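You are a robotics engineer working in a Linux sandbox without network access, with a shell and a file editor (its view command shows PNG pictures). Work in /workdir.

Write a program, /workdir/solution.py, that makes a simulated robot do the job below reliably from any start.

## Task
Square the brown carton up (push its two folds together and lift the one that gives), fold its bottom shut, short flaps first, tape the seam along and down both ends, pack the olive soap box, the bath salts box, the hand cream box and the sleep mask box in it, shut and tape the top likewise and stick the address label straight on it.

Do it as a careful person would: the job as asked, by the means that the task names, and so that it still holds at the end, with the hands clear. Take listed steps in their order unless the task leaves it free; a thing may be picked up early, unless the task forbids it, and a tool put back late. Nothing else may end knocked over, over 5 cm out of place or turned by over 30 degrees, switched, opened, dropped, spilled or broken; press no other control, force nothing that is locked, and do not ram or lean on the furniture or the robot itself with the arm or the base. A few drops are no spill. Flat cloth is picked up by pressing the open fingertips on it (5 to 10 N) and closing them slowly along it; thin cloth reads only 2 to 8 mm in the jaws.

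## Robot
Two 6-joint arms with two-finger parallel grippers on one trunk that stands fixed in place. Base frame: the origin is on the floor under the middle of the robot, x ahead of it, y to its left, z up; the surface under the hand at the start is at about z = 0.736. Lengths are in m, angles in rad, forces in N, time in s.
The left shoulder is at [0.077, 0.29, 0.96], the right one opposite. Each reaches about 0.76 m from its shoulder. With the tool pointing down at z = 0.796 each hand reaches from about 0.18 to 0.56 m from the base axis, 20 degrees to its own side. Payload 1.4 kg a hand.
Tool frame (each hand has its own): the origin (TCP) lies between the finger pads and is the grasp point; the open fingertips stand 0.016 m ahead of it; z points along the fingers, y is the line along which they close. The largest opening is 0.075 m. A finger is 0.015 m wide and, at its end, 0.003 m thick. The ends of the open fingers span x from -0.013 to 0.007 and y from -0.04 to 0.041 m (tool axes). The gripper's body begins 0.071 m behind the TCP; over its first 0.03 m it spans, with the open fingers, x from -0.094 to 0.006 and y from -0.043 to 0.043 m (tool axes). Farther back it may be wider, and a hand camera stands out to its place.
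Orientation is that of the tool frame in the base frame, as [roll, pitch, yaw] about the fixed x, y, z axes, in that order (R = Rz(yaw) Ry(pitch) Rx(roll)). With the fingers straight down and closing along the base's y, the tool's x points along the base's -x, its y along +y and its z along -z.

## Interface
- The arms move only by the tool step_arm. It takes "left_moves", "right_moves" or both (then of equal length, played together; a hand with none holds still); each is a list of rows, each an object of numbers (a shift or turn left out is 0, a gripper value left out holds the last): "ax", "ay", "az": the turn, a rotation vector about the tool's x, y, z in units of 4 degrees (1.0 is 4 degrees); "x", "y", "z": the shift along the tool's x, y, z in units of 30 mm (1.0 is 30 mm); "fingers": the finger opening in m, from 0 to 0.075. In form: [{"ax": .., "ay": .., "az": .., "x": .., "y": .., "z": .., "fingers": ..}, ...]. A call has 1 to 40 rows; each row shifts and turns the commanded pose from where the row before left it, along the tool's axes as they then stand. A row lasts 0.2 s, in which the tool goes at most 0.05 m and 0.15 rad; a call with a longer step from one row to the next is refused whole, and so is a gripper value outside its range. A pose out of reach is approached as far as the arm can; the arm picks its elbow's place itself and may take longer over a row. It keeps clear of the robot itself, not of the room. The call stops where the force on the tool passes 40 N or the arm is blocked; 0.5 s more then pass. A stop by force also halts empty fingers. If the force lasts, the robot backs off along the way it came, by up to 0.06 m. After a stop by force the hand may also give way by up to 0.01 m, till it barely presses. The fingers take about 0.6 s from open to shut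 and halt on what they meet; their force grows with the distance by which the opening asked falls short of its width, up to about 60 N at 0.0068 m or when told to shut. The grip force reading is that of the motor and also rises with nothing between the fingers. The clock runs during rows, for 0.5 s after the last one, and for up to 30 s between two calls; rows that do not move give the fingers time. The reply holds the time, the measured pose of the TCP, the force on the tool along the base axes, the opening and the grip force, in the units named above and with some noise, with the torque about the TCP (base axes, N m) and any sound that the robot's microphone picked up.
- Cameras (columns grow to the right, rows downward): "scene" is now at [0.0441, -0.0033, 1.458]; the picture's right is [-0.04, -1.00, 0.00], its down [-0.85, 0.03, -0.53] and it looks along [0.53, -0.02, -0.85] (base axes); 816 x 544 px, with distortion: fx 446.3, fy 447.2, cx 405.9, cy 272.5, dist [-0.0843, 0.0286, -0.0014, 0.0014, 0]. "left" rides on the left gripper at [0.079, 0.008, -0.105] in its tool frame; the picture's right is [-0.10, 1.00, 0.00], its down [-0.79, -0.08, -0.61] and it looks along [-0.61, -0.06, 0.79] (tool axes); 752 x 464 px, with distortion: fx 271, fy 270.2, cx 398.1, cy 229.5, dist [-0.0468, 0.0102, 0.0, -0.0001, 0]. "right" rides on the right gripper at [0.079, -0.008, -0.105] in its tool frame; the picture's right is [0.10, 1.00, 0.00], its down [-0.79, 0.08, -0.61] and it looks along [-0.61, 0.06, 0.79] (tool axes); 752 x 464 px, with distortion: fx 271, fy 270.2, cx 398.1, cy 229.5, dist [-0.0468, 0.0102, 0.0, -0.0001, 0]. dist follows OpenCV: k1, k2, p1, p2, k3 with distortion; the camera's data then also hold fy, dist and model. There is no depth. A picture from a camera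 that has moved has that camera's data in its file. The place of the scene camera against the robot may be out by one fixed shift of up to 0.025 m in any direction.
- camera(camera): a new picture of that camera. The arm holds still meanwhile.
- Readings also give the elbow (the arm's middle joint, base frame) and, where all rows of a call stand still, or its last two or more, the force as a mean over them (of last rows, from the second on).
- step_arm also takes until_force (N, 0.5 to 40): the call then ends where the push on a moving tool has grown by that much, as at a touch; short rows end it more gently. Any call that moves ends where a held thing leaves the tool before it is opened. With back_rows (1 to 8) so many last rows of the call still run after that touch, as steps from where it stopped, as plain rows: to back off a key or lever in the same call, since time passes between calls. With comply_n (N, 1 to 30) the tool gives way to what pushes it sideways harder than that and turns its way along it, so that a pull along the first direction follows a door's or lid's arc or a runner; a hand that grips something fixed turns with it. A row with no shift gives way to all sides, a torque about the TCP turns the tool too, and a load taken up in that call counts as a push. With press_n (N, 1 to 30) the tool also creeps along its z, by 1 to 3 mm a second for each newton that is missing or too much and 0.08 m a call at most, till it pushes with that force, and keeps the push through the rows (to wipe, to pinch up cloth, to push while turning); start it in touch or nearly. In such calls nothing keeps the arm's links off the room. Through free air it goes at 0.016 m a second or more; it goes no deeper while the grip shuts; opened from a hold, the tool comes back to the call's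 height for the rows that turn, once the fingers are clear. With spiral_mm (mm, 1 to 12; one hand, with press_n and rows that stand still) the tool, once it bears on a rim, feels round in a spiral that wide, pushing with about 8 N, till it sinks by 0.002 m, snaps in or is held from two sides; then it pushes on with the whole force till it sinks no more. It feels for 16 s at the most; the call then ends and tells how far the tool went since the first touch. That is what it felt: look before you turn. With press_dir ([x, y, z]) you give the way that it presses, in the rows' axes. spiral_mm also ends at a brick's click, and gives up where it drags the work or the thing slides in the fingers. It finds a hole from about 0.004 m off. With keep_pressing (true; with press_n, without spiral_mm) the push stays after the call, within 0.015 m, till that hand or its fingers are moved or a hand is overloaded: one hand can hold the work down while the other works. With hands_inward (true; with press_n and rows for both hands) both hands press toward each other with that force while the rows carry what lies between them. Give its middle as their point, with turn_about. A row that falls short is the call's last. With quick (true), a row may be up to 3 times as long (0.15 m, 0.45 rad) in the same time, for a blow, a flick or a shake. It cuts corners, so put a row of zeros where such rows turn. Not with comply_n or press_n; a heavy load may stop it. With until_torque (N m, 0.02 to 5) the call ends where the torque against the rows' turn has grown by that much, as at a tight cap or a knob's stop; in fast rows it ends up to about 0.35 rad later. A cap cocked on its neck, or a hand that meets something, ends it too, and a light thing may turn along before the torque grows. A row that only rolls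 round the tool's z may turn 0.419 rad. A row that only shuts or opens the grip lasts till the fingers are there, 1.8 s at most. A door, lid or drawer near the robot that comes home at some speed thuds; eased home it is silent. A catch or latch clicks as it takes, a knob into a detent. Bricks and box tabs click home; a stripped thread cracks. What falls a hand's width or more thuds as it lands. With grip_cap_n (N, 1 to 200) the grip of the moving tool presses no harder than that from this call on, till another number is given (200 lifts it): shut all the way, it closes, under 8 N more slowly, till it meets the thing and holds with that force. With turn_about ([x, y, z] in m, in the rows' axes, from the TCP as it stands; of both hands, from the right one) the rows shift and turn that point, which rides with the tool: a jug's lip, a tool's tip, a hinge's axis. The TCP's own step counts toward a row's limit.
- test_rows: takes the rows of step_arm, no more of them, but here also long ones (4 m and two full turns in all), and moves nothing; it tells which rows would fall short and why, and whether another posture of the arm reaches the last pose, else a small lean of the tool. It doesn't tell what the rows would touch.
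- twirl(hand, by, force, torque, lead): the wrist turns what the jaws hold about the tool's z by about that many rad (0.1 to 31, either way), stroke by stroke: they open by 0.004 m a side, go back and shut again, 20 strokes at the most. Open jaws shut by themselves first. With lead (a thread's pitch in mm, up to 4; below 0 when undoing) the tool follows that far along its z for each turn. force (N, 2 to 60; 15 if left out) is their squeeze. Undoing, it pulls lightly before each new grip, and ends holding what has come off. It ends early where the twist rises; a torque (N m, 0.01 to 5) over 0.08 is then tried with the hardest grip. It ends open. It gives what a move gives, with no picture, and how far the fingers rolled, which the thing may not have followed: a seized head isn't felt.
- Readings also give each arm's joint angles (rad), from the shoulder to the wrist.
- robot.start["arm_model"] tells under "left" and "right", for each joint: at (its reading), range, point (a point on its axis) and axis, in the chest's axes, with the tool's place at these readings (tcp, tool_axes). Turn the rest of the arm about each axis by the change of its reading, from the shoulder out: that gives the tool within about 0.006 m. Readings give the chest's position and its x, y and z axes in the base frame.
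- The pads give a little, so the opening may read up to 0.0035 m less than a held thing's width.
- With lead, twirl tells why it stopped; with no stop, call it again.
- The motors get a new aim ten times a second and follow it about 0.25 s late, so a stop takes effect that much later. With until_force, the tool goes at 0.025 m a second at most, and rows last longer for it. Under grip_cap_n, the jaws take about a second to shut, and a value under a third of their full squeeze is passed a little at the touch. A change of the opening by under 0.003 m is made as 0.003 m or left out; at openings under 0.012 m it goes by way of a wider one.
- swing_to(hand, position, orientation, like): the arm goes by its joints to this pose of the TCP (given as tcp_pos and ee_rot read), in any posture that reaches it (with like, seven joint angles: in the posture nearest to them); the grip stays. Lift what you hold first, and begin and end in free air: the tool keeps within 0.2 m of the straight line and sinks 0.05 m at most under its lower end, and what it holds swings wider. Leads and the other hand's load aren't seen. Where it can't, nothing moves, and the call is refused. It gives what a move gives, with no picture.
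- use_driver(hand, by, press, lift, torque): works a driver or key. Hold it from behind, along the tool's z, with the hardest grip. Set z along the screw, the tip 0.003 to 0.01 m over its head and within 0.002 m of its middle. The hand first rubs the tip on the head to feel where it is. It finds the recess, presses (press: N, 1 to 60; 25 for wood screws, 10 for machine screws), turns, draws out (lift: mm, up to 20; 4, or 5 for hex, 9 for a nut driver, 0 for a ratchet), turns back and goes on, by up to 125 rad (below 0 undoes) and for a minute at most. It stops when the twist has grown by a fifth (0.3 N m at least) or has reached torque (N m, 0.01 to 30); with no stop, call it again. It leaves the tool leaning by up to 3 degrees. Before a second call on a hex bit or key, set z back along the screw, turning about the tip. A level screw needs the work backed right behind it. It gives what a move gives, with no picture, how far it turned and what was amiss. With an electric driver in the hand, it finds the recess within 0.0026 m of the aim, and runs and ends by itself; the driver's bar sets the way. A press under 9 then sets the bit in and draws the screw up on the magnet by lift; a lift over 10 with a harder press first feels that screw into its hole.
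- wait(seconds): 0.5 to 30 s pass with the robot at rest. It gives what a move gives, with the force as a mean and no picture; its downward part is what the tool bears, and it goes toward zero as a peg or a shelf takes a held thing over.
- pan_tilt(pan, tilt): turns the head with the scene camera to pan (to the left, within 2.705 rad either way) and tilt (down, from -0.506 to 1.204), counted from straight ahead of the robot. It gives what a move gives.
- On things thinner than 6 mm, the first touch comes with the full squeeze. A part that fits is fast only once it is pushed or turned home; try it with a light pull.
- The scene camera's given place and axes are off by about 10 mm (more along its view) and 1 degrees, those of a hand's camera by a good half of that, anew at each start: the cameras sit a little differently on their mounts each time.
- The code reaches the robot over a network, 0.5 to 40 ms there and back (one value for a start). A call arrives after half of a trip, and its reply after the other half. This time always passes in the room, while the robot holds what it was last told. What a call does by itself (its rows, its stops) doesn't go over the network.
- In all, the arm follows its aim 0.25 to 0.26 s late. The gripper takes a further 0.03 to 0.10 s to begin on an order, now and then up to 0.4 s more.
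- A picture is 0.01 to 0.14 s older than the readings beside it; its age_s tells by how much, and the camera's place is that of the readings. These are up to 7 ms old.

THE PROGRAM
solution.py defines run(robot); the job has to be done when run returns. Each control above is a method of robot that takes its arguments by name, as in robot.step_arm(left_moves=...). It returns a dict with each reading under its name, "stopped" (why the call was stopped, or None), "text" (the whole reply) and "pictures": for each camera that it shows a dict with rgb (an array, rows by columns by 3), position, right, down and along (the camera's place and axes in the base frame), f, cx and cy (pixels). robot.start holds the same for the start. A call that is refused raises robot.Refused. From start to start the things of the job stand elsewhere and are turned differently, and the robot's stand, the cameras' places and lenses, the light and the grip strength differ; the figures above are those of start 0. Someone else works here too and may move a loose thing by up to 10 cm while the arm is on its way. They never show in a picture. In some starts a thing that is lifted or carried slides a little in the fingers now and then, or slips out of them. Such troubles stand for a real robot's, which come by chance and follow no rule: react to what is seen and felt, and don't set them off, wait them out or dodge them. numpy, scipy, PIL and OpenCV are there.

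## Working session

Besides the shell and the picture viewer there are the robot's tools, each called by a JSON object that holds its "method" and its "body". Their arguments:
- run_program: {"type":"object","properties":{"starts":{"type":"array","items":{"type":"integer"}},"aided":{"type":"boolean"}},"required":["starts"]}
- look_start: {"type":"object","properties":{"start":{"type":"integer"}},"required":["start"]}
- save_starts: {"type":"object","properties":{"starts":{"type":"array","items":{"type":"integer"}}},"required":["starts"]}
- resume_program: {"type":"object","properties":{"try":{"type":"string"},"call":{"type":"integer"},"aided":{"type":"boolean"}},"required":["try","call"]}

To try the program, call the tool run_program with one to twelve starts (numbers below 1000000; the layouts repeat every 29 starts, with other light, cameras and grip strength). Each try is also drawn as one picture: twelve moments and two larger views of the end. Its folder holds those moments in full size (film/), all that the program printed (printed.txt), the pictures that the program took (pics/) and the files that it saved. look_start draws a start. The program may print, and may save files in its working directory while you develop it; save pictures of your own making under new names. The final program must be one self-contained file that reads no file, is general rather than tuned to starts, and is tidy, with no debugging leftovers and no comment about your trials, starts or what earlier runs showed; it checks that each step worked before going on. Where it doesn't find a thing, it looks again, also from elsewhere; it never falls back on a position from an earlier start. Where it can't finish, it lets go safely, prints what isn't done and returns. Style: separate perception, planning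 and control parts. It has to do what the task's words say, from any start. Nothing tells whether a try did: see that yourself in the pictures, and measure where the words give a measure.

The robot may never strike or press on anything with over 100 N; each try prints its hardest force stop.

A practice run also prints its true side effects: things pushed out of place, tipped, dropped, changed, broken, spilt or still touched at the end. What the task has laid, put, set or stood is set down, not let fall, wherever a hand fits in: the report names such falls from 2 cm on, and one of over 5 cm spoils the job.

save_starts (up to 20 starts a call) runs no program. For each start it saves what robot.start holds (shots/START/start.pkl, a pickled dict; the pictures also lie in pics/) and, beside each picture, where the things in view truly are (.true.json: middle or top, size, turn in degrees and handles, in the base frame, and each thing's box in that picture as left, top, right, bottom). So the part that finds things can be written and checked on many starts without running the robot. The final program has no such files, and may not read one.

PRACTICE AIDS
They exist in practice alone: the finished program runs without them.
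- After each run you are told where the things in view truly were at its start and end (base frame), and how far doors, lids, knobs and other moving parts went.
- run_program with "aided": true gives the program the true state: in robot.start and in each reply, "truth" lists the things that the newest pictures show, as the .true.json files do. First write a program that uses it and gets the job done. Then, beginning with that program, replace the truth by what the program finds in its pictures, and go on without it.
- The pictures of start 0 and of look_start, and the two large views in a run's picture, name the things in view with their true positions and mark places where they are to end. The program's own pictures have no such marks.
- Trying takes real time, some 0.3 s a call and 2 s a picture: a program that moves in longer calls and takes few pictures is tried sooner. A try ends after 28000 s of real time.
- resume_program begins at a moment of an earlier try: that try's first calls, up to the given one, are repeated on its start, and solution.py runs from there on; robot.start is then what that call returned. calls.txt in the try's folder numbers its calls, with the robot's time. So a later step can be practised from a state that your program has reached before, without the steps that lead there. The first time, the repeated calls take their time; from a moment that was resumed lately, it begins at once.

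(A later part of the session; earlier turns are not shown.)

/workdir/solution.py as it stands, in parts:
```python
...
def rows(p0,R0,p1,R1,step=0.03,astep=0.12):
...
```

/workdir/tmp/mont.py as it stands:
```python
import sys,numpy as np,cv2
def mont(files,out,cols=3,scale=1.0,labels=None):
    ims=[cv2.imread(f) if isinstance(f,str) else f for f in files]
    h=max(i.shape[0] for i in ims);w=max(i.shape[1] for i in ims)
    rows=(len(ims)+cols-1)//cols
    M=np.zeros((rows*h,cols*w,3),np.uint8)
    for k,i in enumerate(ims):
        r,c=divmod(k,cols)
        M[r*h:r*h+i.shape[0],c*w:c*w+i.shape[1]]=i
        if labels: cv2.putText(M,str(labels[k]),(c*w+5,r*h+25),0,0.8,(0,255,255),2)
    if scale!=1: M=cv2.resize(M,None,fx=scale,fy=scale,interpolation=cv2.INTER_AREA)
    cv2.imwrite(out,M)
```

View /workdir/tmp/m0.png

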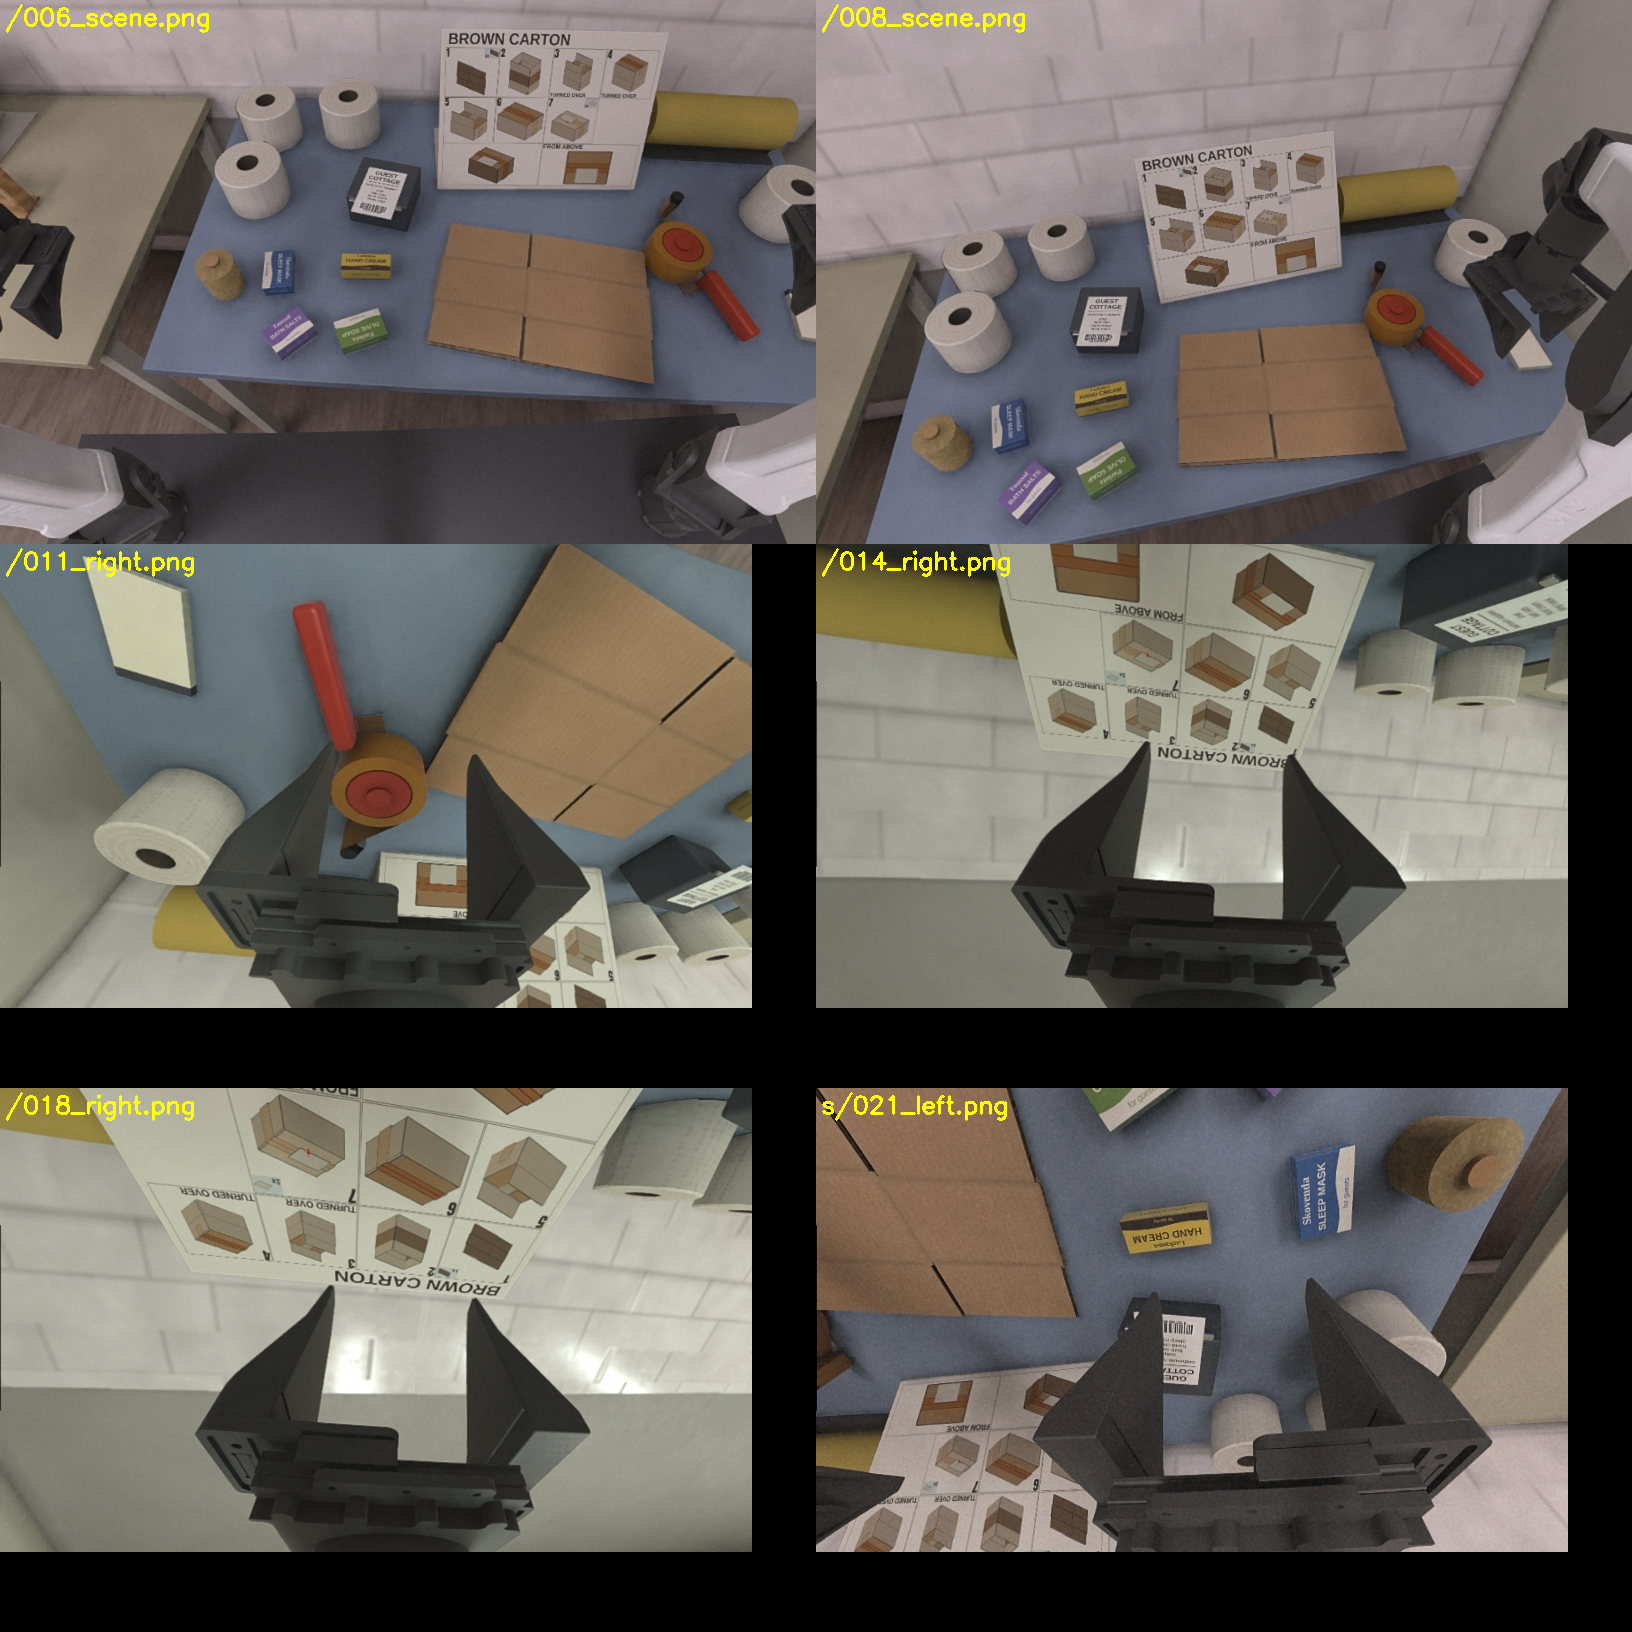

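View /workdir/runs/004_start0/film.png

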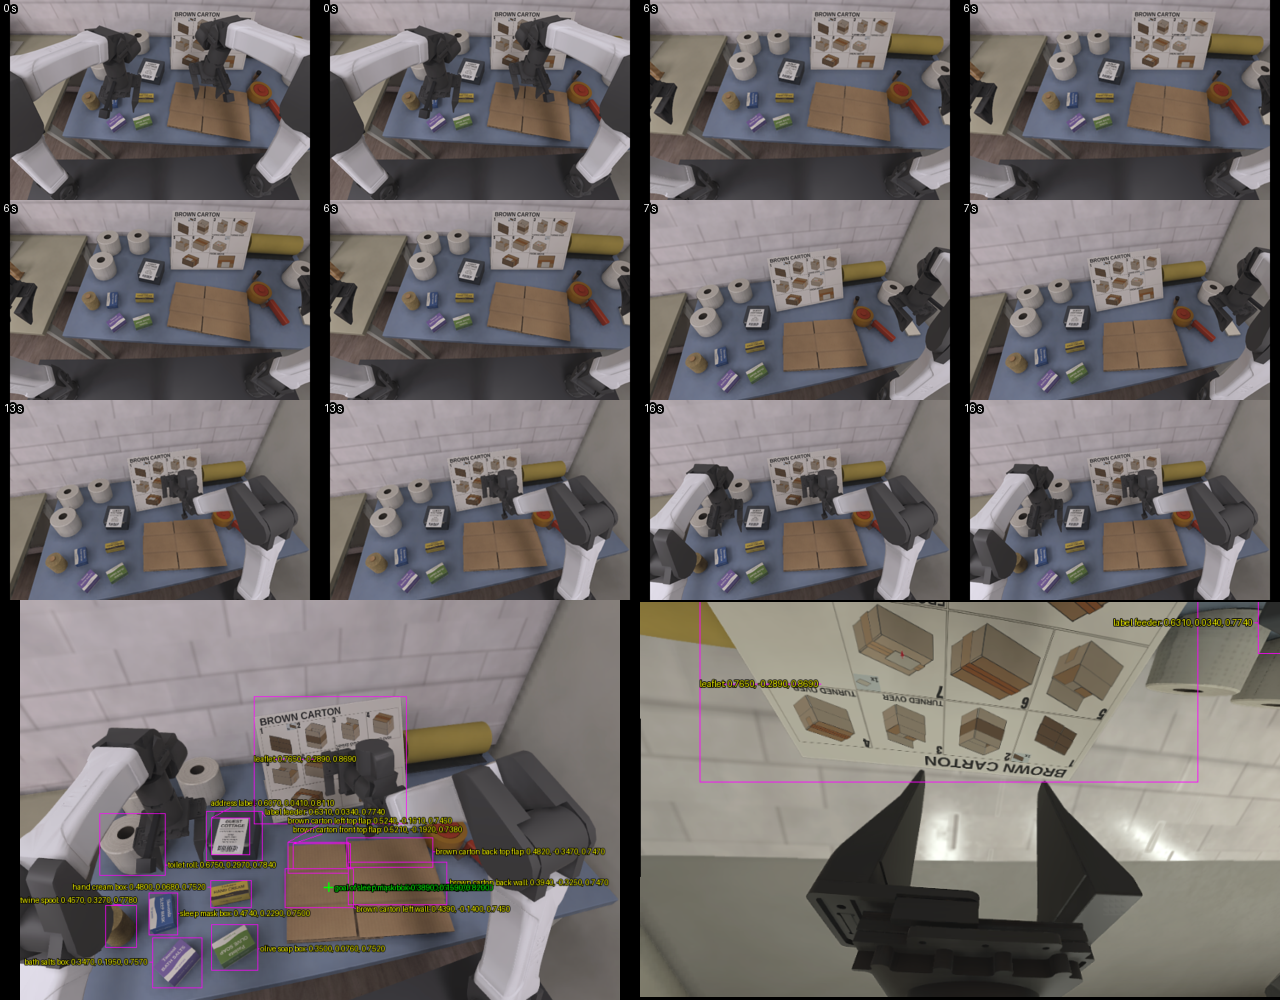

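```bash
cd /workdir; cat > tmp/kin0.py <<'E'
import pickle,numpy as np
from scipy.spatial.transform import Rotation as Rot
np.set_printoptions(precision=4,suppress=True,linewidth=150)
for s in [0,1,5,9]:
  d=pickle.load(open('shots/%d/start.pkl'%s,'rb'))
  for h in ['left','right']:
    m=d['arm_model'][h]
    P=np.array(m['point']);A=np.array(m['axis']);q=np.array(m['at']);tcp=np.array(m['tcp']);R=np.array(m['tool_axes']).T
    # move to reference q = [0,0,0,pi/2,pi/2,pi/2,0]
    ref=np.array([0,0,0,np.pi/2,np.pi/2,np.pi/2,0])
    for j in range(6,-1,-1):
        if j==2: continue
        Q=Rot.from_rotvec(A[j]/np.linalg.norm(A[j])*(ref[j]-q[j])).as_matrix()
        for k in range(j+1,7):
            P[k]=P[j]+Q@(P[k]-P[j]);A[k]=Q@A[k]
        tcp=P[j]+Q@(tcp-P[j]);R=Q@R
    print(s,h,d['chest position'],P[[0,1,3,4,5,6]].ravel(),tcp)
    if s==0: print(A[[0,1,3,4,5,6]].ravel(),R.ravel())
E
python3 tmp/kin0.py
```

```text
0 left [0.0, -0.0, 0.9599] [ 0.06    0.3    -0.0409  0.08    0.3     0.      0.08    0.2999  0.264   0.325   0.2999  0.324   0.3645  0.3     0.25    0.325   0.2999  0.2147] [0.2811 0.3    0.0837]
[ 0.      0.     -1.      0.0001  1.      0.      0.0001  1.      0.      0.0001  1.      0.      1.     -0.     -0.0001  0.0001  0.      1.    ] [-1.      0.0001 -0.0001  0.0001  1.     -0.      0.0001 -0.     -1.    ]
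0 right [0.0, -0.0, 0.9599] [ 0.06   -0.3    -0.0409  0.08   -0.3     0.      0.08   -0.3     0.264   0.325  -0.2999  0.324   0.3645 -0.2999  0.2499  0.325  -0.2999  0.2147] [ 0.281  -0.3     0.0837]
[ 0.      0.      1.     -0.0001  1.      0.     -0.0001  1.      0.     -0.0001  1.      0.     -1.     -0.0001  0.     -0.      0.0001 -1.    ] [-1.     -0.0002 -0.     -0.0001  1.      0.0001  0.0001  0.0001 -1.    ]
1 left [0.0, 0.0002, 0.96] [ 0.06    0.3    -0.0409  0.08    0.3     0.      0.08    0.3     0.264   0.325   0.3     0.324   0.3645  0.3     0.25    0.325   0.3001  0.2147] [0.281  0.3    0.0837]
1 right [0.0, 0.0002, 0.96] [ 0.06   -0.3    -0.0409  0.08   -0.3     0.      0.08   -0.2999  0.264   0.3251 -0.2999  0.324   0.3645 -0.3     0.25    0.325  -0.3     0.2147] [ 0.281  -0.3     0.0837]
5 left [0.0, -0.0002, 0.96] [ 0.06    0.3    -0.0409  0.08    0.3     0.      0.08    0.3     0.264   0.325   0.3     0.324   0.3645  0.3     0.25    0.325   0.3     0.2147] [0.281  0.3    0.0837]
5 right [0.0, -0.0002, 0.96] [ 0.06   -0.3    -0.0409  0.08   -0.3     0.      0.08   -0.3     0.264   0.325  -0.2999  0.324   0.3644 -0.3     0.25    0.325  -0.2999  0.2147] [ 0.281  -0.2999  0.0837]
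9 left [0.0001, 0.0001, 0.9599] [ 0.06    0.3    -0.0409  0.08    0.3     0.      0.08    0.2999  0.264   0.3251  0.2999  0.3239  0.3645  0.3     0.2499  0.325   0.3     0.2147] [0.281  0.3    0.0837]
9 right [0.0001, 0.0001, 0.9599] [ 0.06   -0.3    -0.0409  0.08   -0.3     0.      0.08   -0.2999  0.264   0.325  -0.3     0.324   0.3646 -0.3     0.25    0.325  -0.3     0.2147] [ 0.281  -0.3     0.0836]
```

```bash
mkdir -p /workdir/dev; cd /workdir; cat > dev/lib.py <<'E'
import numpy as np, pickle, os, cv2
from scipy.spatial.transform import Rotation as Rot
np.set_printoptions(precision=4,suppress=True,linewidth=170)
A=np.array
def Rx(a): c,s=np.cos(a),np.sin(a); return A([[1,0,0],[0,c,-s],[0,s,c]])
def Ry(a): c,s=np.cos(a),np.sin(a); return A([[c,0,s],[0,1,0],[-s,0,c]])
def Rz(a): c,s=np.cos(a),np.sin(a); return A([[c,-s,0],[s,c,0],[0,0,1]])
def unit(v): v=np.asarray(v,float); return v/np.linalg.norm(v)
def rotv(v): return Rot.from_rotvec(v).as_matrix()
def logR(R): return Rot.from_matrix(R).as_rotvec()
rad=np.radians; deg=np.degrees
DOWN=np.diag([-1.,1,-1])
UP=A([0,0,1.])
SIDE={'left':1,'right':-1}
LO=A([-2.58,-1.5359,0.0349,-1.5359,0.0349,-2.0595]);HI=A([2.58,2.0595,3.0543,1.5359,3.1067,2.0595])
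WT=A([0.044,0,0.1663])
FA=np.hypot(.245,.06);FB=np.arctan2(.06,.245)
def fk(h,q,full=False):
    s=SIDE[h]
    R1=Rz(-s*q[0]); b=A([.06,.3*s,.96]); p2=b+R1@[.02,0,0]
    R2=R1@Ry(q[1]); p3=p2+R2@[0,0,.264]
    R3=R2@Ry(q[2]-np.pi/2); p4=p3+R3@[.245,0,.06]
    R4=R3@Ry(q[3]-np.pi/2); w=p4+R4@[0,0,-.074]
    R5=R4@Rx(s*(q[4]-np.pi/2)); R=R5@Rz(s*q[5])@DOWN
    p=w+R@WT
    if full: return p,R,[b,p2,p3,p4,w,w],[-s*UP,R1[:,1],R1[:,1],R1[:,1],s*R4[:,0],s*R5[:,2]]
    return p,R
def ik(h,p,R):
    s=SIDE[h]; w=p-R@WT-[.06,.3*s,.96]
    yaw=np.arctan2(w[1],w[0]); Rl=Rz(-yaw)@R; z=Rl[:,2]
    u=unit([z[0],0,z[2]]); r=np.hypot(w[0],w[1])-.02-.074*u[0]; zz=w[2]-.074*u[2]
    d=np.hypot(r,zz); c=(d*d+.264**2-FA**2)/(2*d*.264)
    if abs(c)>1: return None
    q2=np.arctan2(r,zz)-np.arccos(c)
    f=np.arctan2(r-.264*np.sin(q2),zz-.264*np.cos(q2))
    q3=(f+FB-q2)%(2*np.pi)
    q4=(np.arctan2(u[0],u[2])-q2-q3+np.pi)%(2*np.pi)-np.pi
    M=Ry(q2+q3+q4-np.pi).T@Rl@DOWN
    a=np.arctan2(-M[1,2],M[2,2]); g=np.arctan2(-M[0,1],M[0,0])
    return A([-s*yaw,q2,q3,q4,np.pi/2+s*a,s*g])
def margin(h,p,R):
    q=ik(h,p,R)
    return -9 if q is None else min((q-LO).min(),(HI-q).min())
def frame(z,y=None,x=None):
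    z=unit(z)
    if y is not None:
        x=unit(np.cross(y,z))
    else: x=unit(A(x,float)-z*np.dot(x,z))
    return np.column_stack([x,np.cross(z,x),z])
def tool(yaw=0,pitch=0,roll=0):
    "degrees: pitch 0 = down, 90 = level toward heading yaw; roll about tool z"
    return Rz(rad(yaw))@Ry(-rad(pitch))@DOWN@Rz(rad(roll))
CAMP={'left':A([.079,.008,-.105]),'right':A([.079,-.008,-.105])}
CAMZ={'left':A([-.61,-.06,.79]),'right':A([-.61,.06,.79])}
def project(c,P):
    P=np.atleast_2d(P)-c['position']; Z=P@A(c['along']); x=P@A(c['right'])/Z; y=P@A(c['down'])/Z
    k1,k2,p1,p2,k3=c['dist']; r=x*x+y*y; f=1+k1*r+k2*r*r+k3*r**3
    return np.column_stack([c['cx']+c['f']*(x*f+2*p1*x*y+p2*(r+2*x*x)),c['cy']+c['fy']*(y*f+p1*(r+2*y*y)+2*p2*x*y)])
def rays(c,uv):
    uv=np.atleast_2d(A(uv,float)); xd=(uv[:,0]-c['cx'])/c['f']; yd=(uv[:,1]-c['cy'])/c['fy']; x,y=xd.copy(),yd.copy()
    k1,k2,p1,p2,k3=c['dist']
    for _ in range(12):
        r=x*x+y*y; f=1+k1*r+k2*r*r+k3*r**3
        x,y=(xd-2*p1*x*y-p2*(r+2*x*x))/f,(yd-p1*(r+2*y*y)-2*p2*x*y)/f
    return x[:,None]*A(c['right'])+y[:,None]*A(c['down'])+A(c['along'])
def onz(c,uv,z):
    d=rays(c,uv); return A(c['position'])+d*((z-c['position'][2])/d[:,2])[:,None]
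class Bot:
    def __init__(s,robot):
        s.robot=robot; s.r=robot.start; s.log=[]; s.T={}; s.n=0
        s.take(robot.start); s.cmd={h:s.pose(h) for h in SIDE}
    def take(s,r):
        if 'left_tcp_pos' in r: s.r=r
        for t in r.get('truth') or []: s.T[t['name']]=t
        s.log.append({k:v for k,v in r.items() if k!='pictures'})
        return r
    def pose(s,h): return A(s.r[h+'_tcp_pos']),Rot.from_euler('xyz',s.r[h+'_ee_rot']).as_matrix()
    def q(s,h): return A(s.r[h+'_joint angles'])[[0,1,3,4,5,6]]
    def F(s,h): return A(s.r[h+'_ft_force'])
    def cam(s,c='scene'):
        r=s.take(s.robot.camera(camera=c)); s.n+=1; p=r['pictures'][c]; p['truth']=r.get('truth'); p['pose']={h:s.pose(h) for h in SIDE}; p['q']={h:s.q(h) for h in SIDE}; p['name']=c
        p['w']={h:s.r[h+'_grip_width'] for h in SIDE}
        pickle.dump(p,open('cam_%03d.pkl'%s.n,'wb')); return p
    def head(s,pan,tilt): s.n+=1; s.take(s.robot.pan_tilt(pan=pan,tilt=tilt))
    def wait(s,t): s.n+=1; s.take(s.robot.wait(seconds=t))
    def play(s,paths,fingers=None,quiet=False,**kw):
        "paths: hand -> list of (p,R)"
        n=max(len(v) for v in paths.values())
        for k in range(0,n,40):
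            mv={}
            for h,P in paths.items():
                p0,R0=s.cmd[h]; rows=[]
                for i in range(k,min(n,k+40)):
                    p,R=P[min(i,len(P)-1)][:2]
                    d=R0.T@(p-p0)/.03; a=deg(logR(R0.T@R))/4
                    row=dict(zip(['x','y','z','ax','ay','az'],map(float,[*d,*a])))
                    if fingers and h in fingers: row['fingers']=float(fingers[h])
                    rows.append(row); p0,R0=p,R
                mv[h+'_moves']=rows; s.cmd[h]=(p0,R0)
            r=s.take(s.robot.step_arm(**mv,**kw)); s.n+=1
            extra=[l for l in r['text'].split('\n') if not any(l.startswith(x) for x in ('t:','left_','right_','chest','head')) and 'joints allow' not in l]
            if not quiet or extra:
                print('#%d t=%.1f'%(s.n,r['t']),' | '.join(s.show(h) for h in paths),extra or '')
            if r['stopped'] or any('out of reach' in l for l in extra):
                for h in paths: s.cmd[h]=s.pose(h)
                return r
        return r
    def show(s,h):
        p,R=s.pose(h); pc,Rc=s.cmd[h]
        return '%s p%s e%s a%s F%s w%.1f'%(h[0],np.round(p,4),np.round((p-pc)*1000,1),np.round(deg(logR(R@Rc.T)),1),s.F(h),s.r[h+'_grip_width']*1000)
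    def line(s,a,b,n):
        rv=logR(a[1].T@b[1]); return [(a[0]+(b[0]-a[0])*i/n,a[1]@rotv(rv*i/n)) for i in range(1,n+1)]
    def go(s,step=.03,astep=.13,fingers=None,joint=False,hold=0,**kw):
        T={h:kw.pop(h) for h in SIDE if h in kw}
        T={h:(A(t[0],float),s.cmd[h][1] if t[1] is None else t[1]) for h,t in T.items()}
        if joint:
            Q={h:(ik(h,*s.cmd[h]),ik(h,*T[h])) for h in T}
            n=1
            while True:
                P={h:[fk(h,a+(b-a)*i/n) for i in range(n+1)] for h,(a,b) in Q.items()}
                if all(np.linalg.norm(v[i][0]-v[i+1][0])<step and np.linalg.norm(logR(v[i][1].T@v[i+1][1]))<astep for v in P.values() for i in range(n)): break
                n+=1
            P={h:v[1:] for h,v in P.items()}
        else:
            n=int(max(1,*[np.ceil(max(np.linalg.norm(T[h][0]-s.cmd[h][0])/step,np.linalg.norm(logR(s.cmd[h][1].T@T[h][1]))/astep)) for h in T]))
            P={h:s.line(s.cmd[h],T[h],n) for h in T}
        for h in P:
            m=min(margin(h,*x) for x in P[h])
            if m<0: print('  !! margin',h,round(m,3),ik(h,*T[h]))
            P[h]+=[P[h][-1]]*hold
        return s.play(P,fingers,**kw)
    def grip(s,h,w,n=4,**kw): return s.play({h:[s.cmd[h]]*n},{h:w},**kw)
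    def save(s,name=None,**extra):
        pickle.dump(dict(cmd=s.cmd,n=s.n,T=s.T,r={k:v for k,v in s.r.items() if k!='pictures'},extra=extra),open('state_%d.pkl'%s.n,'wb')); print('SAVED',name,'call',s.n)
    def load(s,tr,n):
        d=pickle.load(open('/workdir/runs/%s/state_%d.pkl'%(tr,n),'rb')); s.cmd=d['cmd']; s.n=d['n']; s.T=d['T']; s.r=d['r']; return d['extra']
    def done(s): pickle.dump(s.log,open('log.pkl','wb'))
def look_pose(h,target,yaw,elev,dist,roll=0):
    "tool pose whose camera looks at target, along heading yaw, elev degrees below level"
    R=tool(yaw,90-elev-37.7)
    z=R@CAMZ[h]; R=rotv(z*rad(roll))@R
    return A(target)-z*dist-R@CAMP[h],R
E
cat > tmp/t.py <<'E'
import sys;sys.path.insert(0,'dev')
from lib import *
for s in [0,5]:
  d=pickle.load(open('shots/%d/start.pkl'%s,'rb'))
  for h in SIDE:
    q=A(d[h+'_joint angles'])[[0,1,3,4,5,6]];p,R=fk(h,q);R2=Rot.from_euler('xyz',d[h+'_ee_rot']).as_matrix()
    print(p-d[h+'_tcp_pos'],logR(R.T@R2),ik(h,p,R)-q)
for h in SIDE:
  for k in range(5):
    q=LO+(HI-LO)*np.random.rand(6);q[0]*=.3;q[1]=abs(q[1])/2;q[2]=1.5;print(ik(h,*fk(h,q))-q)
for yaw,el in [(0,90),(0,60),(0,30),(0,15),(60,30),(90,30),(-60,30),(-90,30),(130,45),(-130,45),(180,70)]:
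    p,R=look_pose('right',[.47,-.5,.765],yaw,el,.2);print(yaw,el,p,margin('right',p,R))
E
python3 tmp/t.py
```

```text
[-0.0001 -0.     -0.0001] [-0.0003 -0.0008  0.0006] [ 0. -0.  0.  0.  0. -0.]
[-0.0004  0.0001 -0.0003] [-0.0005 -0.0014  0.0004] [ 0.  0.  0. -0.  0. -0.]
[-0.0001  0.0002 -0.0001] [ 0.0008 -0.0006  0.0005] [ 0. -0. -0.  0.  0.  0.]
[0.0001 0.0004 0.0004] [0.0023 0.     0.0004] [ 0.  0. -0.  0.  0.  0.]
[-0.  0.  0.  0.  0.  0.]
[0. 0. 0. 0. 0. 0.]
[-0. -0.  0. -0.  0. -0.]
[ 0.  0.  0. -0.  0.  0.]
[ 0. -0.  0.  0.  0.  0.]
[ 0. -0. -0.  0. -0. -0.]
[ 0.  0.  0.  0.  0. -0.]
[-0.  0.  0. -0.  0. -0.]
[ 0. -0.  0. -0. -0.  0.]
[ 0. -0. -0.  0. -0.  0.]
0 90 [ 0.4684 -0.504   0.8332] -9
0 60 [ 0.4345 -0.504   0.8233] 0.24872904268917773
0 30 [ 0.4101 -0.504   0.7977] 1.1646949609561235
0 15 [ 0.4037 -0.504   0.7811] 0.861251749102752
60 30 [ 0.4435 -0.5539  0.7977] 0.3703744844957495
90 30 [ 0.474  -0.5599  0.7977] -0.14641081723136296
-60 30 [ 0.4366 -0.4501  0.7977] 1.1213725154600704
-90 30 [ 0.466  -0.4401  0.7977] 0.7923753392793422
130 45 [ 0.5048 -0.5353  0.8121] -0.6812843822548547
-130 45 [ 0.4987 -0.4596  0.8121] 0.18321440813572742
180 70 [ 0.4949 -0.496   0.8286] -0.5828071577660032
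```

```bash
cd /workdir; cat > dev/mk.sh <<'E'
#!/bin/bash
# usage: dev/mk.sh <<EOF (body of exp(b)) ; builds an experiment as solution.py
{ echo "import sys; sys.path.insert(0,'/workdir/dev')"; echo "from lib import *"; cat; cat <<'X'
def run(robot):
    b=Bot(robot)
    try: exp(b)
    finally: b.done()
X
} > /workdir/solution.py
E
chmod +x dev/mk.sh; dev/mk.sh <<'E'
def exp(b):
    b.go(left=([.25,.45,1.0],DOWN),right=([.36,-.5,.92],DOWN))
    G=A([.449,-.53,.765])
    for p,R in [([.47,-.53,.86],tool(0,5)),([.45,-.53,.84],tool(0,25)),([.37,-.53,.84],tool(0,45)),([.45,-.47,.84],tool(-90,30)),([.42,-.50,.83],tool(-90,50)),([.47,-.52,.85],tool(-130,25)),([.42,-.56,.85],tool(50,35)),([.45,-.55,.85],tool(80,15))]:
        b.go(right=([*b.cmd['right'][0][:2],.90],None))
        b.go(right=([*p[:2],.9],R),joint=True)
        b.go(right=(p,R))
        b.cam('right')
    b.go(right=([.42,-.5,.95],DOWN),joint=True)
    b.go(right=([.55,-.29,1.05],tool(0,60)),joint=True)
    b.go(right=([.66,-.29,1.0],tool(0,60)));b.cam('right')
    b.go(right=([.66,-.29,.92],tool(0,60)));b.cam('right')
    b.go(right=([.68,-.29,.86],tool(0,70)));b.cam('right')
    b.go(right=([.45,-.29,.95],tool(0,40)))
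    for p,R in [([.50,.09,.85],tool(-17,35)),([.55,.07,.85],tool(-17,35)),([.53,.07,.80],tool(-17,70)),([.58,.12,.84],tool(-70,50))]:
        b.go(left=([*p[:2],.92],R),joint=True)
        b.go(left=(p,R)); b.cam('left')
        b.go(left=([*p[:2],.92],R))
    for k in ['red tape gun','label feeder','leaflet','address label']: print(b.T.get(k))
E
```

```text
(no output)
```

{"method": "run_program", "body": {"starts": [0], "aided": true}}

```text
start 0: the program ran to its end; ended at 68 s after 58 calls; force stops 0; side effects: none; picture: runs/005_start0/film.png
truly, at the start (base frame, m): brown carton middle [0.432, -0.17, 0.738], turned -104.0 degrees; olive soap box middle [0.35, 0.076, 0.752], turned 108.0 degrees; brown carton inside top [0.389, -0.159, 0.82], turned -104.0 degrees; bath salts box middle [0.347, 0.195, 0.757], turned -50.0 degrees; hand cream box middle [0.48, 0.068, 0.752], turned -93.0 degrees; sleep mask box middle [0.474, 0.229, 0.75], turned -176.0 degrees; address label middle [0.607, 0.041, 0.811], turned -107.0 degrees; brown carton left bottom flap middle [0.355, -0.119, 0.745], turned to 0.0 degrees (shut 90.0, open 0.0); brown carton front bottom flap middle [0.343, -0.148, 0.738], turned to 0.0 degrees (shut 90.0, open 0.0); brown carton left wall middle [0.439, -0.14, 0.745], turned to 2.0 degrees (shut 90.0, open 0.0); brown carton back bottom flap middle [0.305, -0.303, 0.747], turned to 0.0 degrees (shut 90.0, open 0.0); brown carton back wall middle [0.394, -0.325, 0.747], turned to 178.0 degrees (shut 90.0, open 0.0); brown carton left top flap middle [0.524, -0.161, 0.745], turned to 0.0 degrees (shut 90.0, open 0.0); brown carton front top flap middle [0.521, -0.192, 0.738], turned to 0.0 degrees (shut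 90.0, open 0.0); brown carton back top flap middle [0.482, -0.347, 0.747], turned to 0.0 degrees (shut 90.0, open 0.0); twine spool middle [0.457, 0.327, 0.778], turned -95.0 degrees
truly, at the end (base frame, m): brown carton middle [0.432, -0.17, 0.738], turned -104.0 degrees; olive soap box middle [0.35, 0.076, 0.752], turned 108.0 degrees; brown carton inside top [0.389, -0.159, 0.82], turned -104.0 degrees; bath salts box middle [0.347, 0.195, 0.757], turned -50.0 degrees; hand cream box middle [0.48, 0.068, 0.752], turned -93.0 degrees; sleep mask box middle [0.474, 0.229, 0.75], turned -176.0 degrees; address label middle [0.607, 0.041, 0.811], turned -107.0 degrees; label feeder middle [0.631, 0.034, 0.774], turned -107.0 degrees; brown carton back top flap middle [0.482, -0.347, 0.747], turned to 0.0 degrees (shut 90.0, open 0.0); brown carton back wall middle [0.394, -0.325, 0.747], turned to 178.0 degrees (shut 90.0, open 0.0); toilet roll middle [0.675, 0.297, 0.784], turned 85.0 degrees; brown carton front top flap middle [0.521, -0.192, 0.738], turned to 0.0 degrees (shut 90.0, open 0.0); brown carton back bottom flap middle [0.305, -0.303, 0.747], turned to 0.0 degrees (shut 90.0, open 0.0); brown carton left top flap middle [0.524, -0.161, 0.745], turned to 0.0 degrees (shut 90.0, open 0.0); brown carton left wall middle [0.439, -0.14, 0.745], turned to 2.0 degrees (shut 90.0, open 0.0); twine spool middle [0.457, 0.327, 0.778], turned -95.0 degrees
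truly, parts that move: brown carton left bottom flap turns from 90 (shut) to 0 (open) degrees: 0 at the start, 0 to 0 on the way, 0 at the end; brown carton front bottom flap turns from 90 (shut) to 0 (open) degrees: 0 at the start, 0 to 0 on the way, 0 at the end; brown carton left wall turns from 90 (shut) to 0 (open) degrees: 2 at the start, 2 to 2 on the way, 2 at the end; brown carton back bottom flap turns from 90 (shut) to 0 (open) degrees: 0 at the start, 0 to 0 on the way, 0 at the end; brown carton back wall turns from 90 (shut) to 0 (open) degrees: 178 at the start, 178 to 178 on the way, 178 at the end; brown carton left top flap turns from 90 (shut) to 0 (open) degrees: 0 at the start, 0 to 0 on the way, 0 at the end; brown carton front top flap turns from 90 (shut) to 0 (open) degrees: 0 at the start, 0 to 0 on the way, 0 at the end; brown carton back top flap turns from 90 (shut) to 0 (open) degrees: 0 at the start, 0 to 0 on the way, 0 at the end
a[-0.  -0.8 -0.7] F[-3.8  1.9 -1.2] w75.0 
#32 t=36.9 r p[ 0.4508 -0.5513  0.859 ] e[ 0.8 -1.3  9. ] a[-0.3 -1.1 -0.7] F[-0.3  0.1  1.1] w75.0 
#34 t=39.9 r p[ 0.4188 -0.4999  0.9404] e[-1.2  0.1 -9.6] a[0.9 0.9 0.1] F[-2.9  0.9 -1.4] w75.0 
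#35 t=42.6 r p[ 0.551  -0.2921  1.0463] e[ 1.  -2.1 -3.7] a[-0.2  1.  -0. ] F[3.4 0.2 1.3] w75.0 
#36 t=44.2 r p[ 0.6557 -0.2897  1.0019] e[-4.3  0.3  1.9] a[-0.2  0.3  0. ] F[-5.  -0.3 -1.4] w75.0 
#38 t=45.3 r p[ 0.6623 -0.2899  0.9307] e[ 2.3  0.1 10.7] a[-0.2 -0.6 -0.1] F[0.8 0.  1.4] w75.0 
#40 t=46.4 r p[ 0.6833 -0.2892  0.8718] e[ 3.3  0.8 11.8] a[ 0.  -0.7 -0.1] F[ 0.3 -0.2  1.8] w75.0 
#42 t=48.8 r p[ 0.4524 -0.2913  0.9477] e[ 2.4 -1.3 -2.3] a[-0.3  0.1  0.1] F[ 3.7 -0.9  0.8] w75.0 
#43 t=53.4 l p[0.4959 0.0958 0.9207] e[-4.1  5.8  0.7] a[0.1 0.4 0.1] F[-0.2  0.8  1.1] w75.0 
#44 t=54.5 l p[0.5003 0.0919 0.8585] e[0.3 1.9 8.5] a[-0.3 -0.5  0. ] F[-0.4  1.6  1.4] w75.0 
#46 t=55.6 l p[0.4994 0.0923 0.9124] e[-0.6  2.3 -7.6] a[0.3 0.8 0. ] F[-0.5  0.1 -1.6] w75.0 
#47 t=56.5 l p[0.5503 0.0708 0.9243] e[0.3 0.8 4.3] a[-0.4 -0.5  0.3] F[-4.5  2.1 -0.6] w75.0 
#48 t=57.7 l p[0.5517 0.0682 0.86  ] e[ 1.7 -1.8 10. ] a[-0.5 -0.6  0.1] F[0.7 0.  0.5] w75.0 
#50 t=58.8 l p[0.549  0.0711 0.9076] e[ -1.    1.1 -12.4] a[0.4 1.  0.2] F[-0.5 -0.1 -1. ] w75.0 
#51 t=60.5 l p[0.532  0.0703 0.9131] e[ 2.   0.3 -6.9] a[0.2 1.1 0.1] F[ 3.5 -0.6 -0.4] w75.0 
#52 t=61.8 l p[0.5302 0.0705 0.8055] e[0.2 0.5 5.5] a[-0.4 -0.  -0. ] F[0.2 0.2 1.2] w75.0 
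#54 t=63.2 l p[0.5287 0.0716 0.9099] e[ -1.3   1.6 -10.1] a[ 0.2  1.1 -0. ] F[ 2.   0.5 -2. ] w75.0 
#55 t=65.8 l p[0.5793 0.1193 0.9238] e[-0.7 -0.7  3.8] a[ 0.2 -0.5  0.2] F[0.1 0.7 1. ] w75.0 
#56 t=66.9 l p[0.5816 0.1188 0.8497] e[ 1.6 -1.2  9.7] a[ 0.2 -0.7  0.2] F[ 0.8 -0.4  1.1] w75.0 
#58 t=68.0 l p[0.5776 0.1194 0.9091] e[ -2.4  -0.6 -10.9] a[0.4 1.1 0.3] F[-4.8  0.4 -1.3] w75.0 
{'name': 'red tape gun', 'centre': [0.449, -0.53, 0.765], 'size': [0.307, 0.125, 0.058], 'yaw': 14.0, 'tilt': 0, 'foot_top_z': [0.736, 0.794], 'handles': [[0.363, -0.569, 0.765]]}
{'name': 'label feeder', 'centre': [0.631, 0.034, 0.774], 'size': [0.12, 0.118, 0.075], 'yaw': -107.0, 'tilt': 0, 'foot_top_z': [0.736, 0.811]}
{'name': 'leaflet', 'centre': [0.765, -0.289, 0.869], 'size': [0.42, 0.193, 0.265], 'yaw': -92.0, 'tilt': 0, 'foot_top_z': [0.736, 1.001]}
{'name': 'address label', 'centre': [0.607, 0.041, 0.811], 'size': [0.076, 0.114, 0.0], 'yaw': -107.0, 'tilt': 0, 'foot_top_z': [0.811, 0.812]}
```

```bash
cd /workdir; cat > dev/view.py <<'E'
import sys,glob,pickle,cv2,numpy as np
sys.path.insert(0,'/workdir/tmp')
from mont import mont
def cams(run):
    return sorted(glob.glob('/workdir/runs/%s*/cam_*.pkl'%run),key=lambda f:int(f.split('_')[-1][:-4]))
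def load(f): return pickle.load(open(f,'rb'))
if __name__=='__main__':
    import argparse
    ap=argparse.ArgumentParser();ap.add_argument('run');ap.add_argument('-s',default=':');ap.add_argument('-c',type=int,default=3);ap.add_argument('-z',type=float,default=1);ap.add_argument('--crop');ap.add_argument('--hcrop');ap.add_argument('-n');ap.add_argument('--flip',action='store_true');ap.add_argument('-g',type=float,default=0.75)
    a=ap.parse_args()
    fs=cams(a.run); fs=eval('fs[%s]'%a.s)
    if a.n: fs=[f for f in fs if load(f)['name'] in a.n.split(',')]
    ims=[]
    for f in fs:
        p=load(f);im=p['rgb'][:,:,::-1]
        cr=a.crop if p['name']=='scene' else a.hcrop
        if cr: x0,y0,x1,y1=map(int,cr.split(','));im=im[y0:y1,x0:x1]
        if a.flip and p['name']!='scene': im=im[::-1,::-1]
        im=(255*(im/255.)**a.g).astype(np.uint8)
        if a.z!=1: im=cv2.resize(im,None,fx=a.z,fy=a.z,interpolation=cv2.INTER_CUBIC if a.z>1 else cv2.INTER_AREA)
        ims.append(im)
    mont(ims,'/workdir/tmp/m0.png',min(a.c,len(ims)),1,[f.split('_')[-1][:-4] for f in fs])
E
python3 dev/view.py 005 -s 0:8 -c 3 --hcrop 130,0,650,400 -z 1.2
```

```text
(no output)
```

View /workdir/tmp/m0.png

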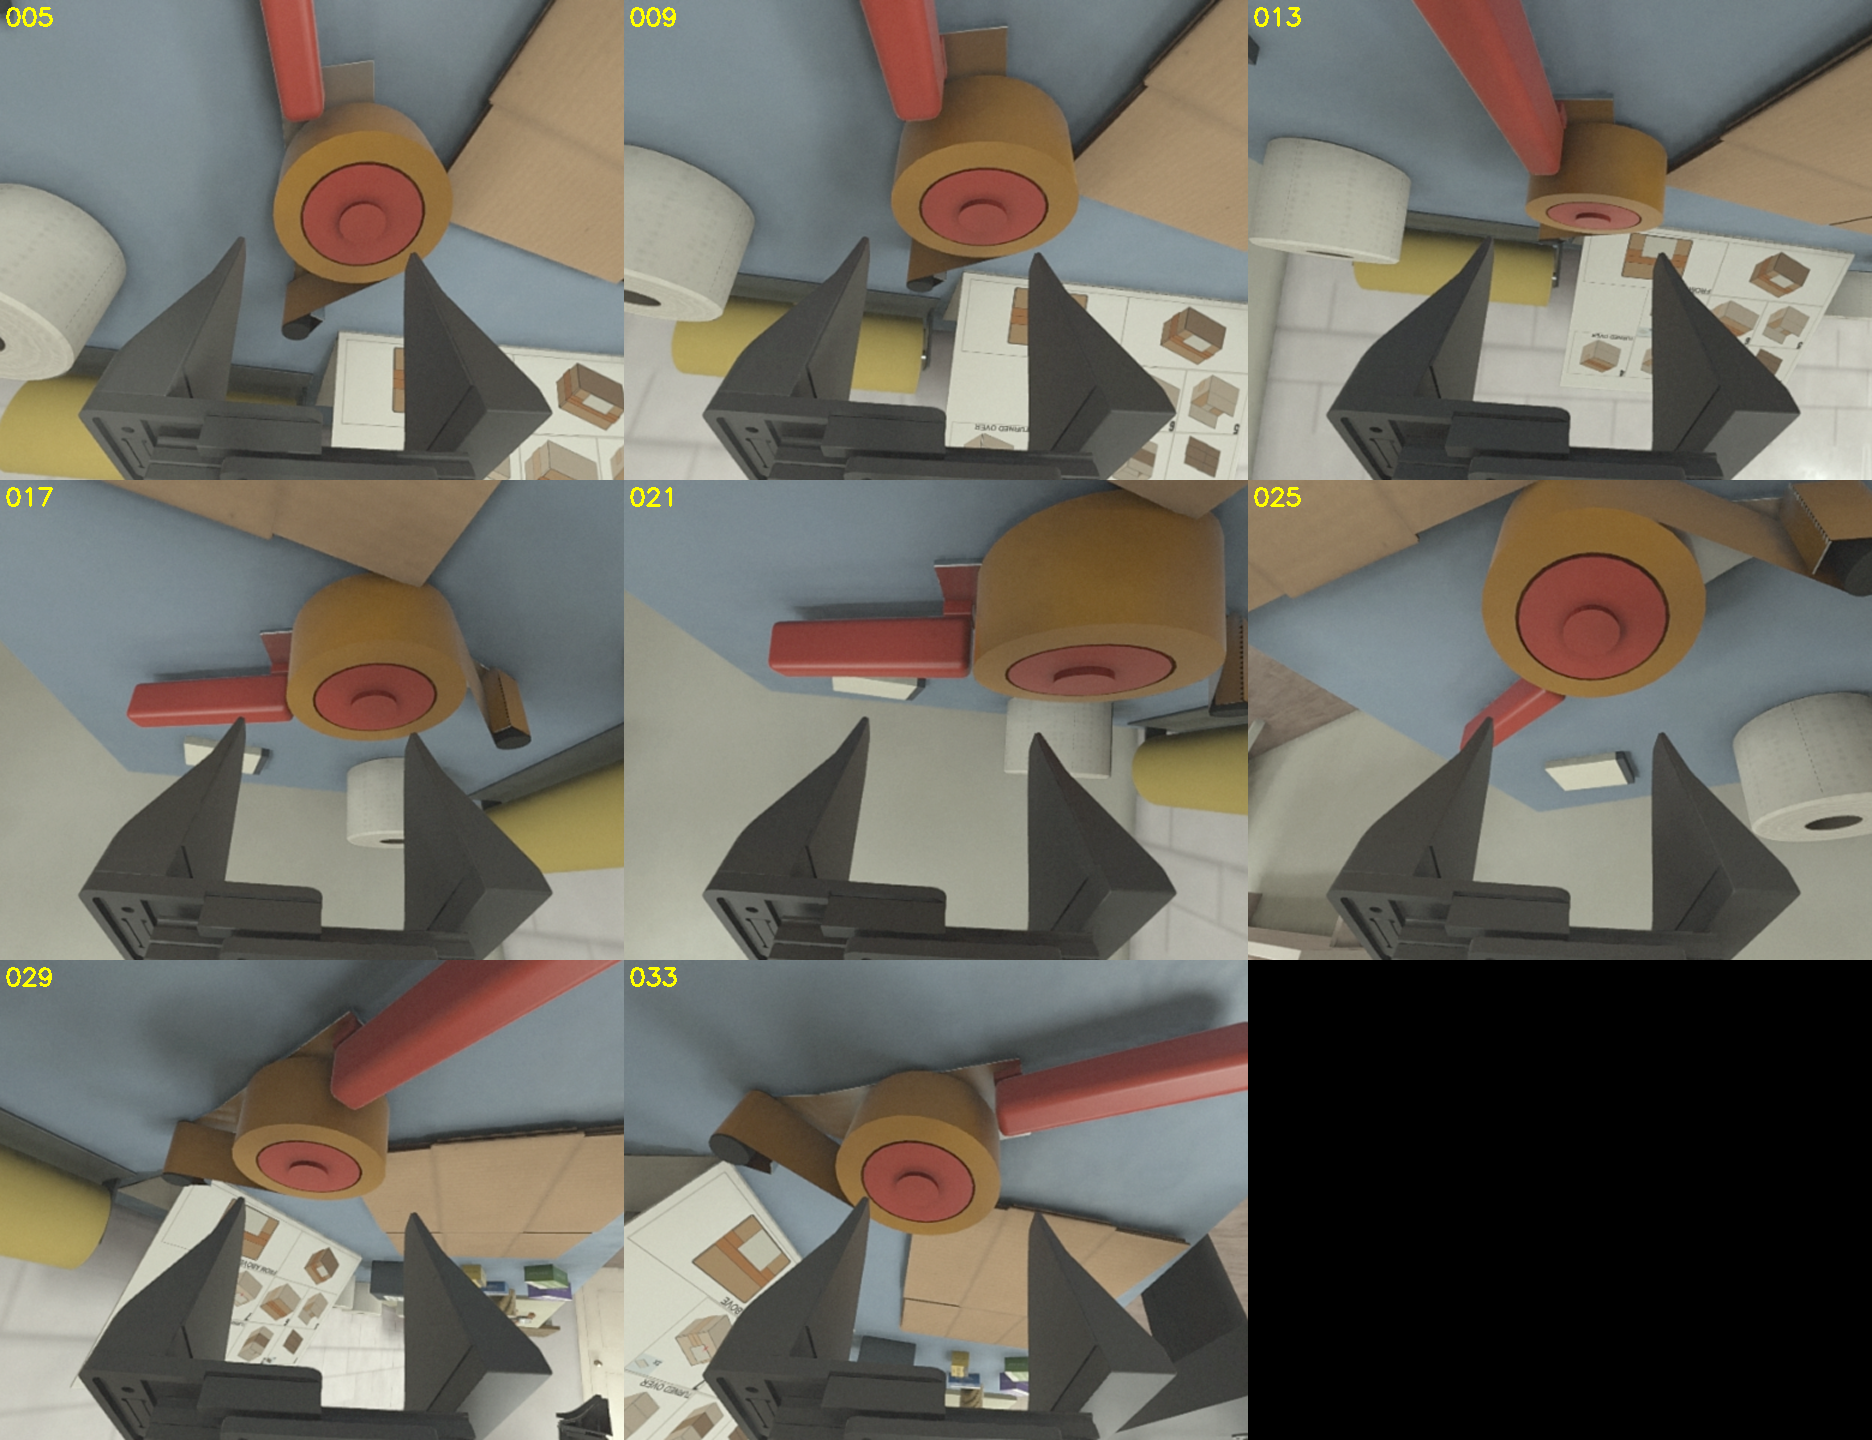

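```bash
cd /workdir; python3 dev/view.py 005 -s 8: -c 3 --flip -z 0.88
```

```text
(no output)
```

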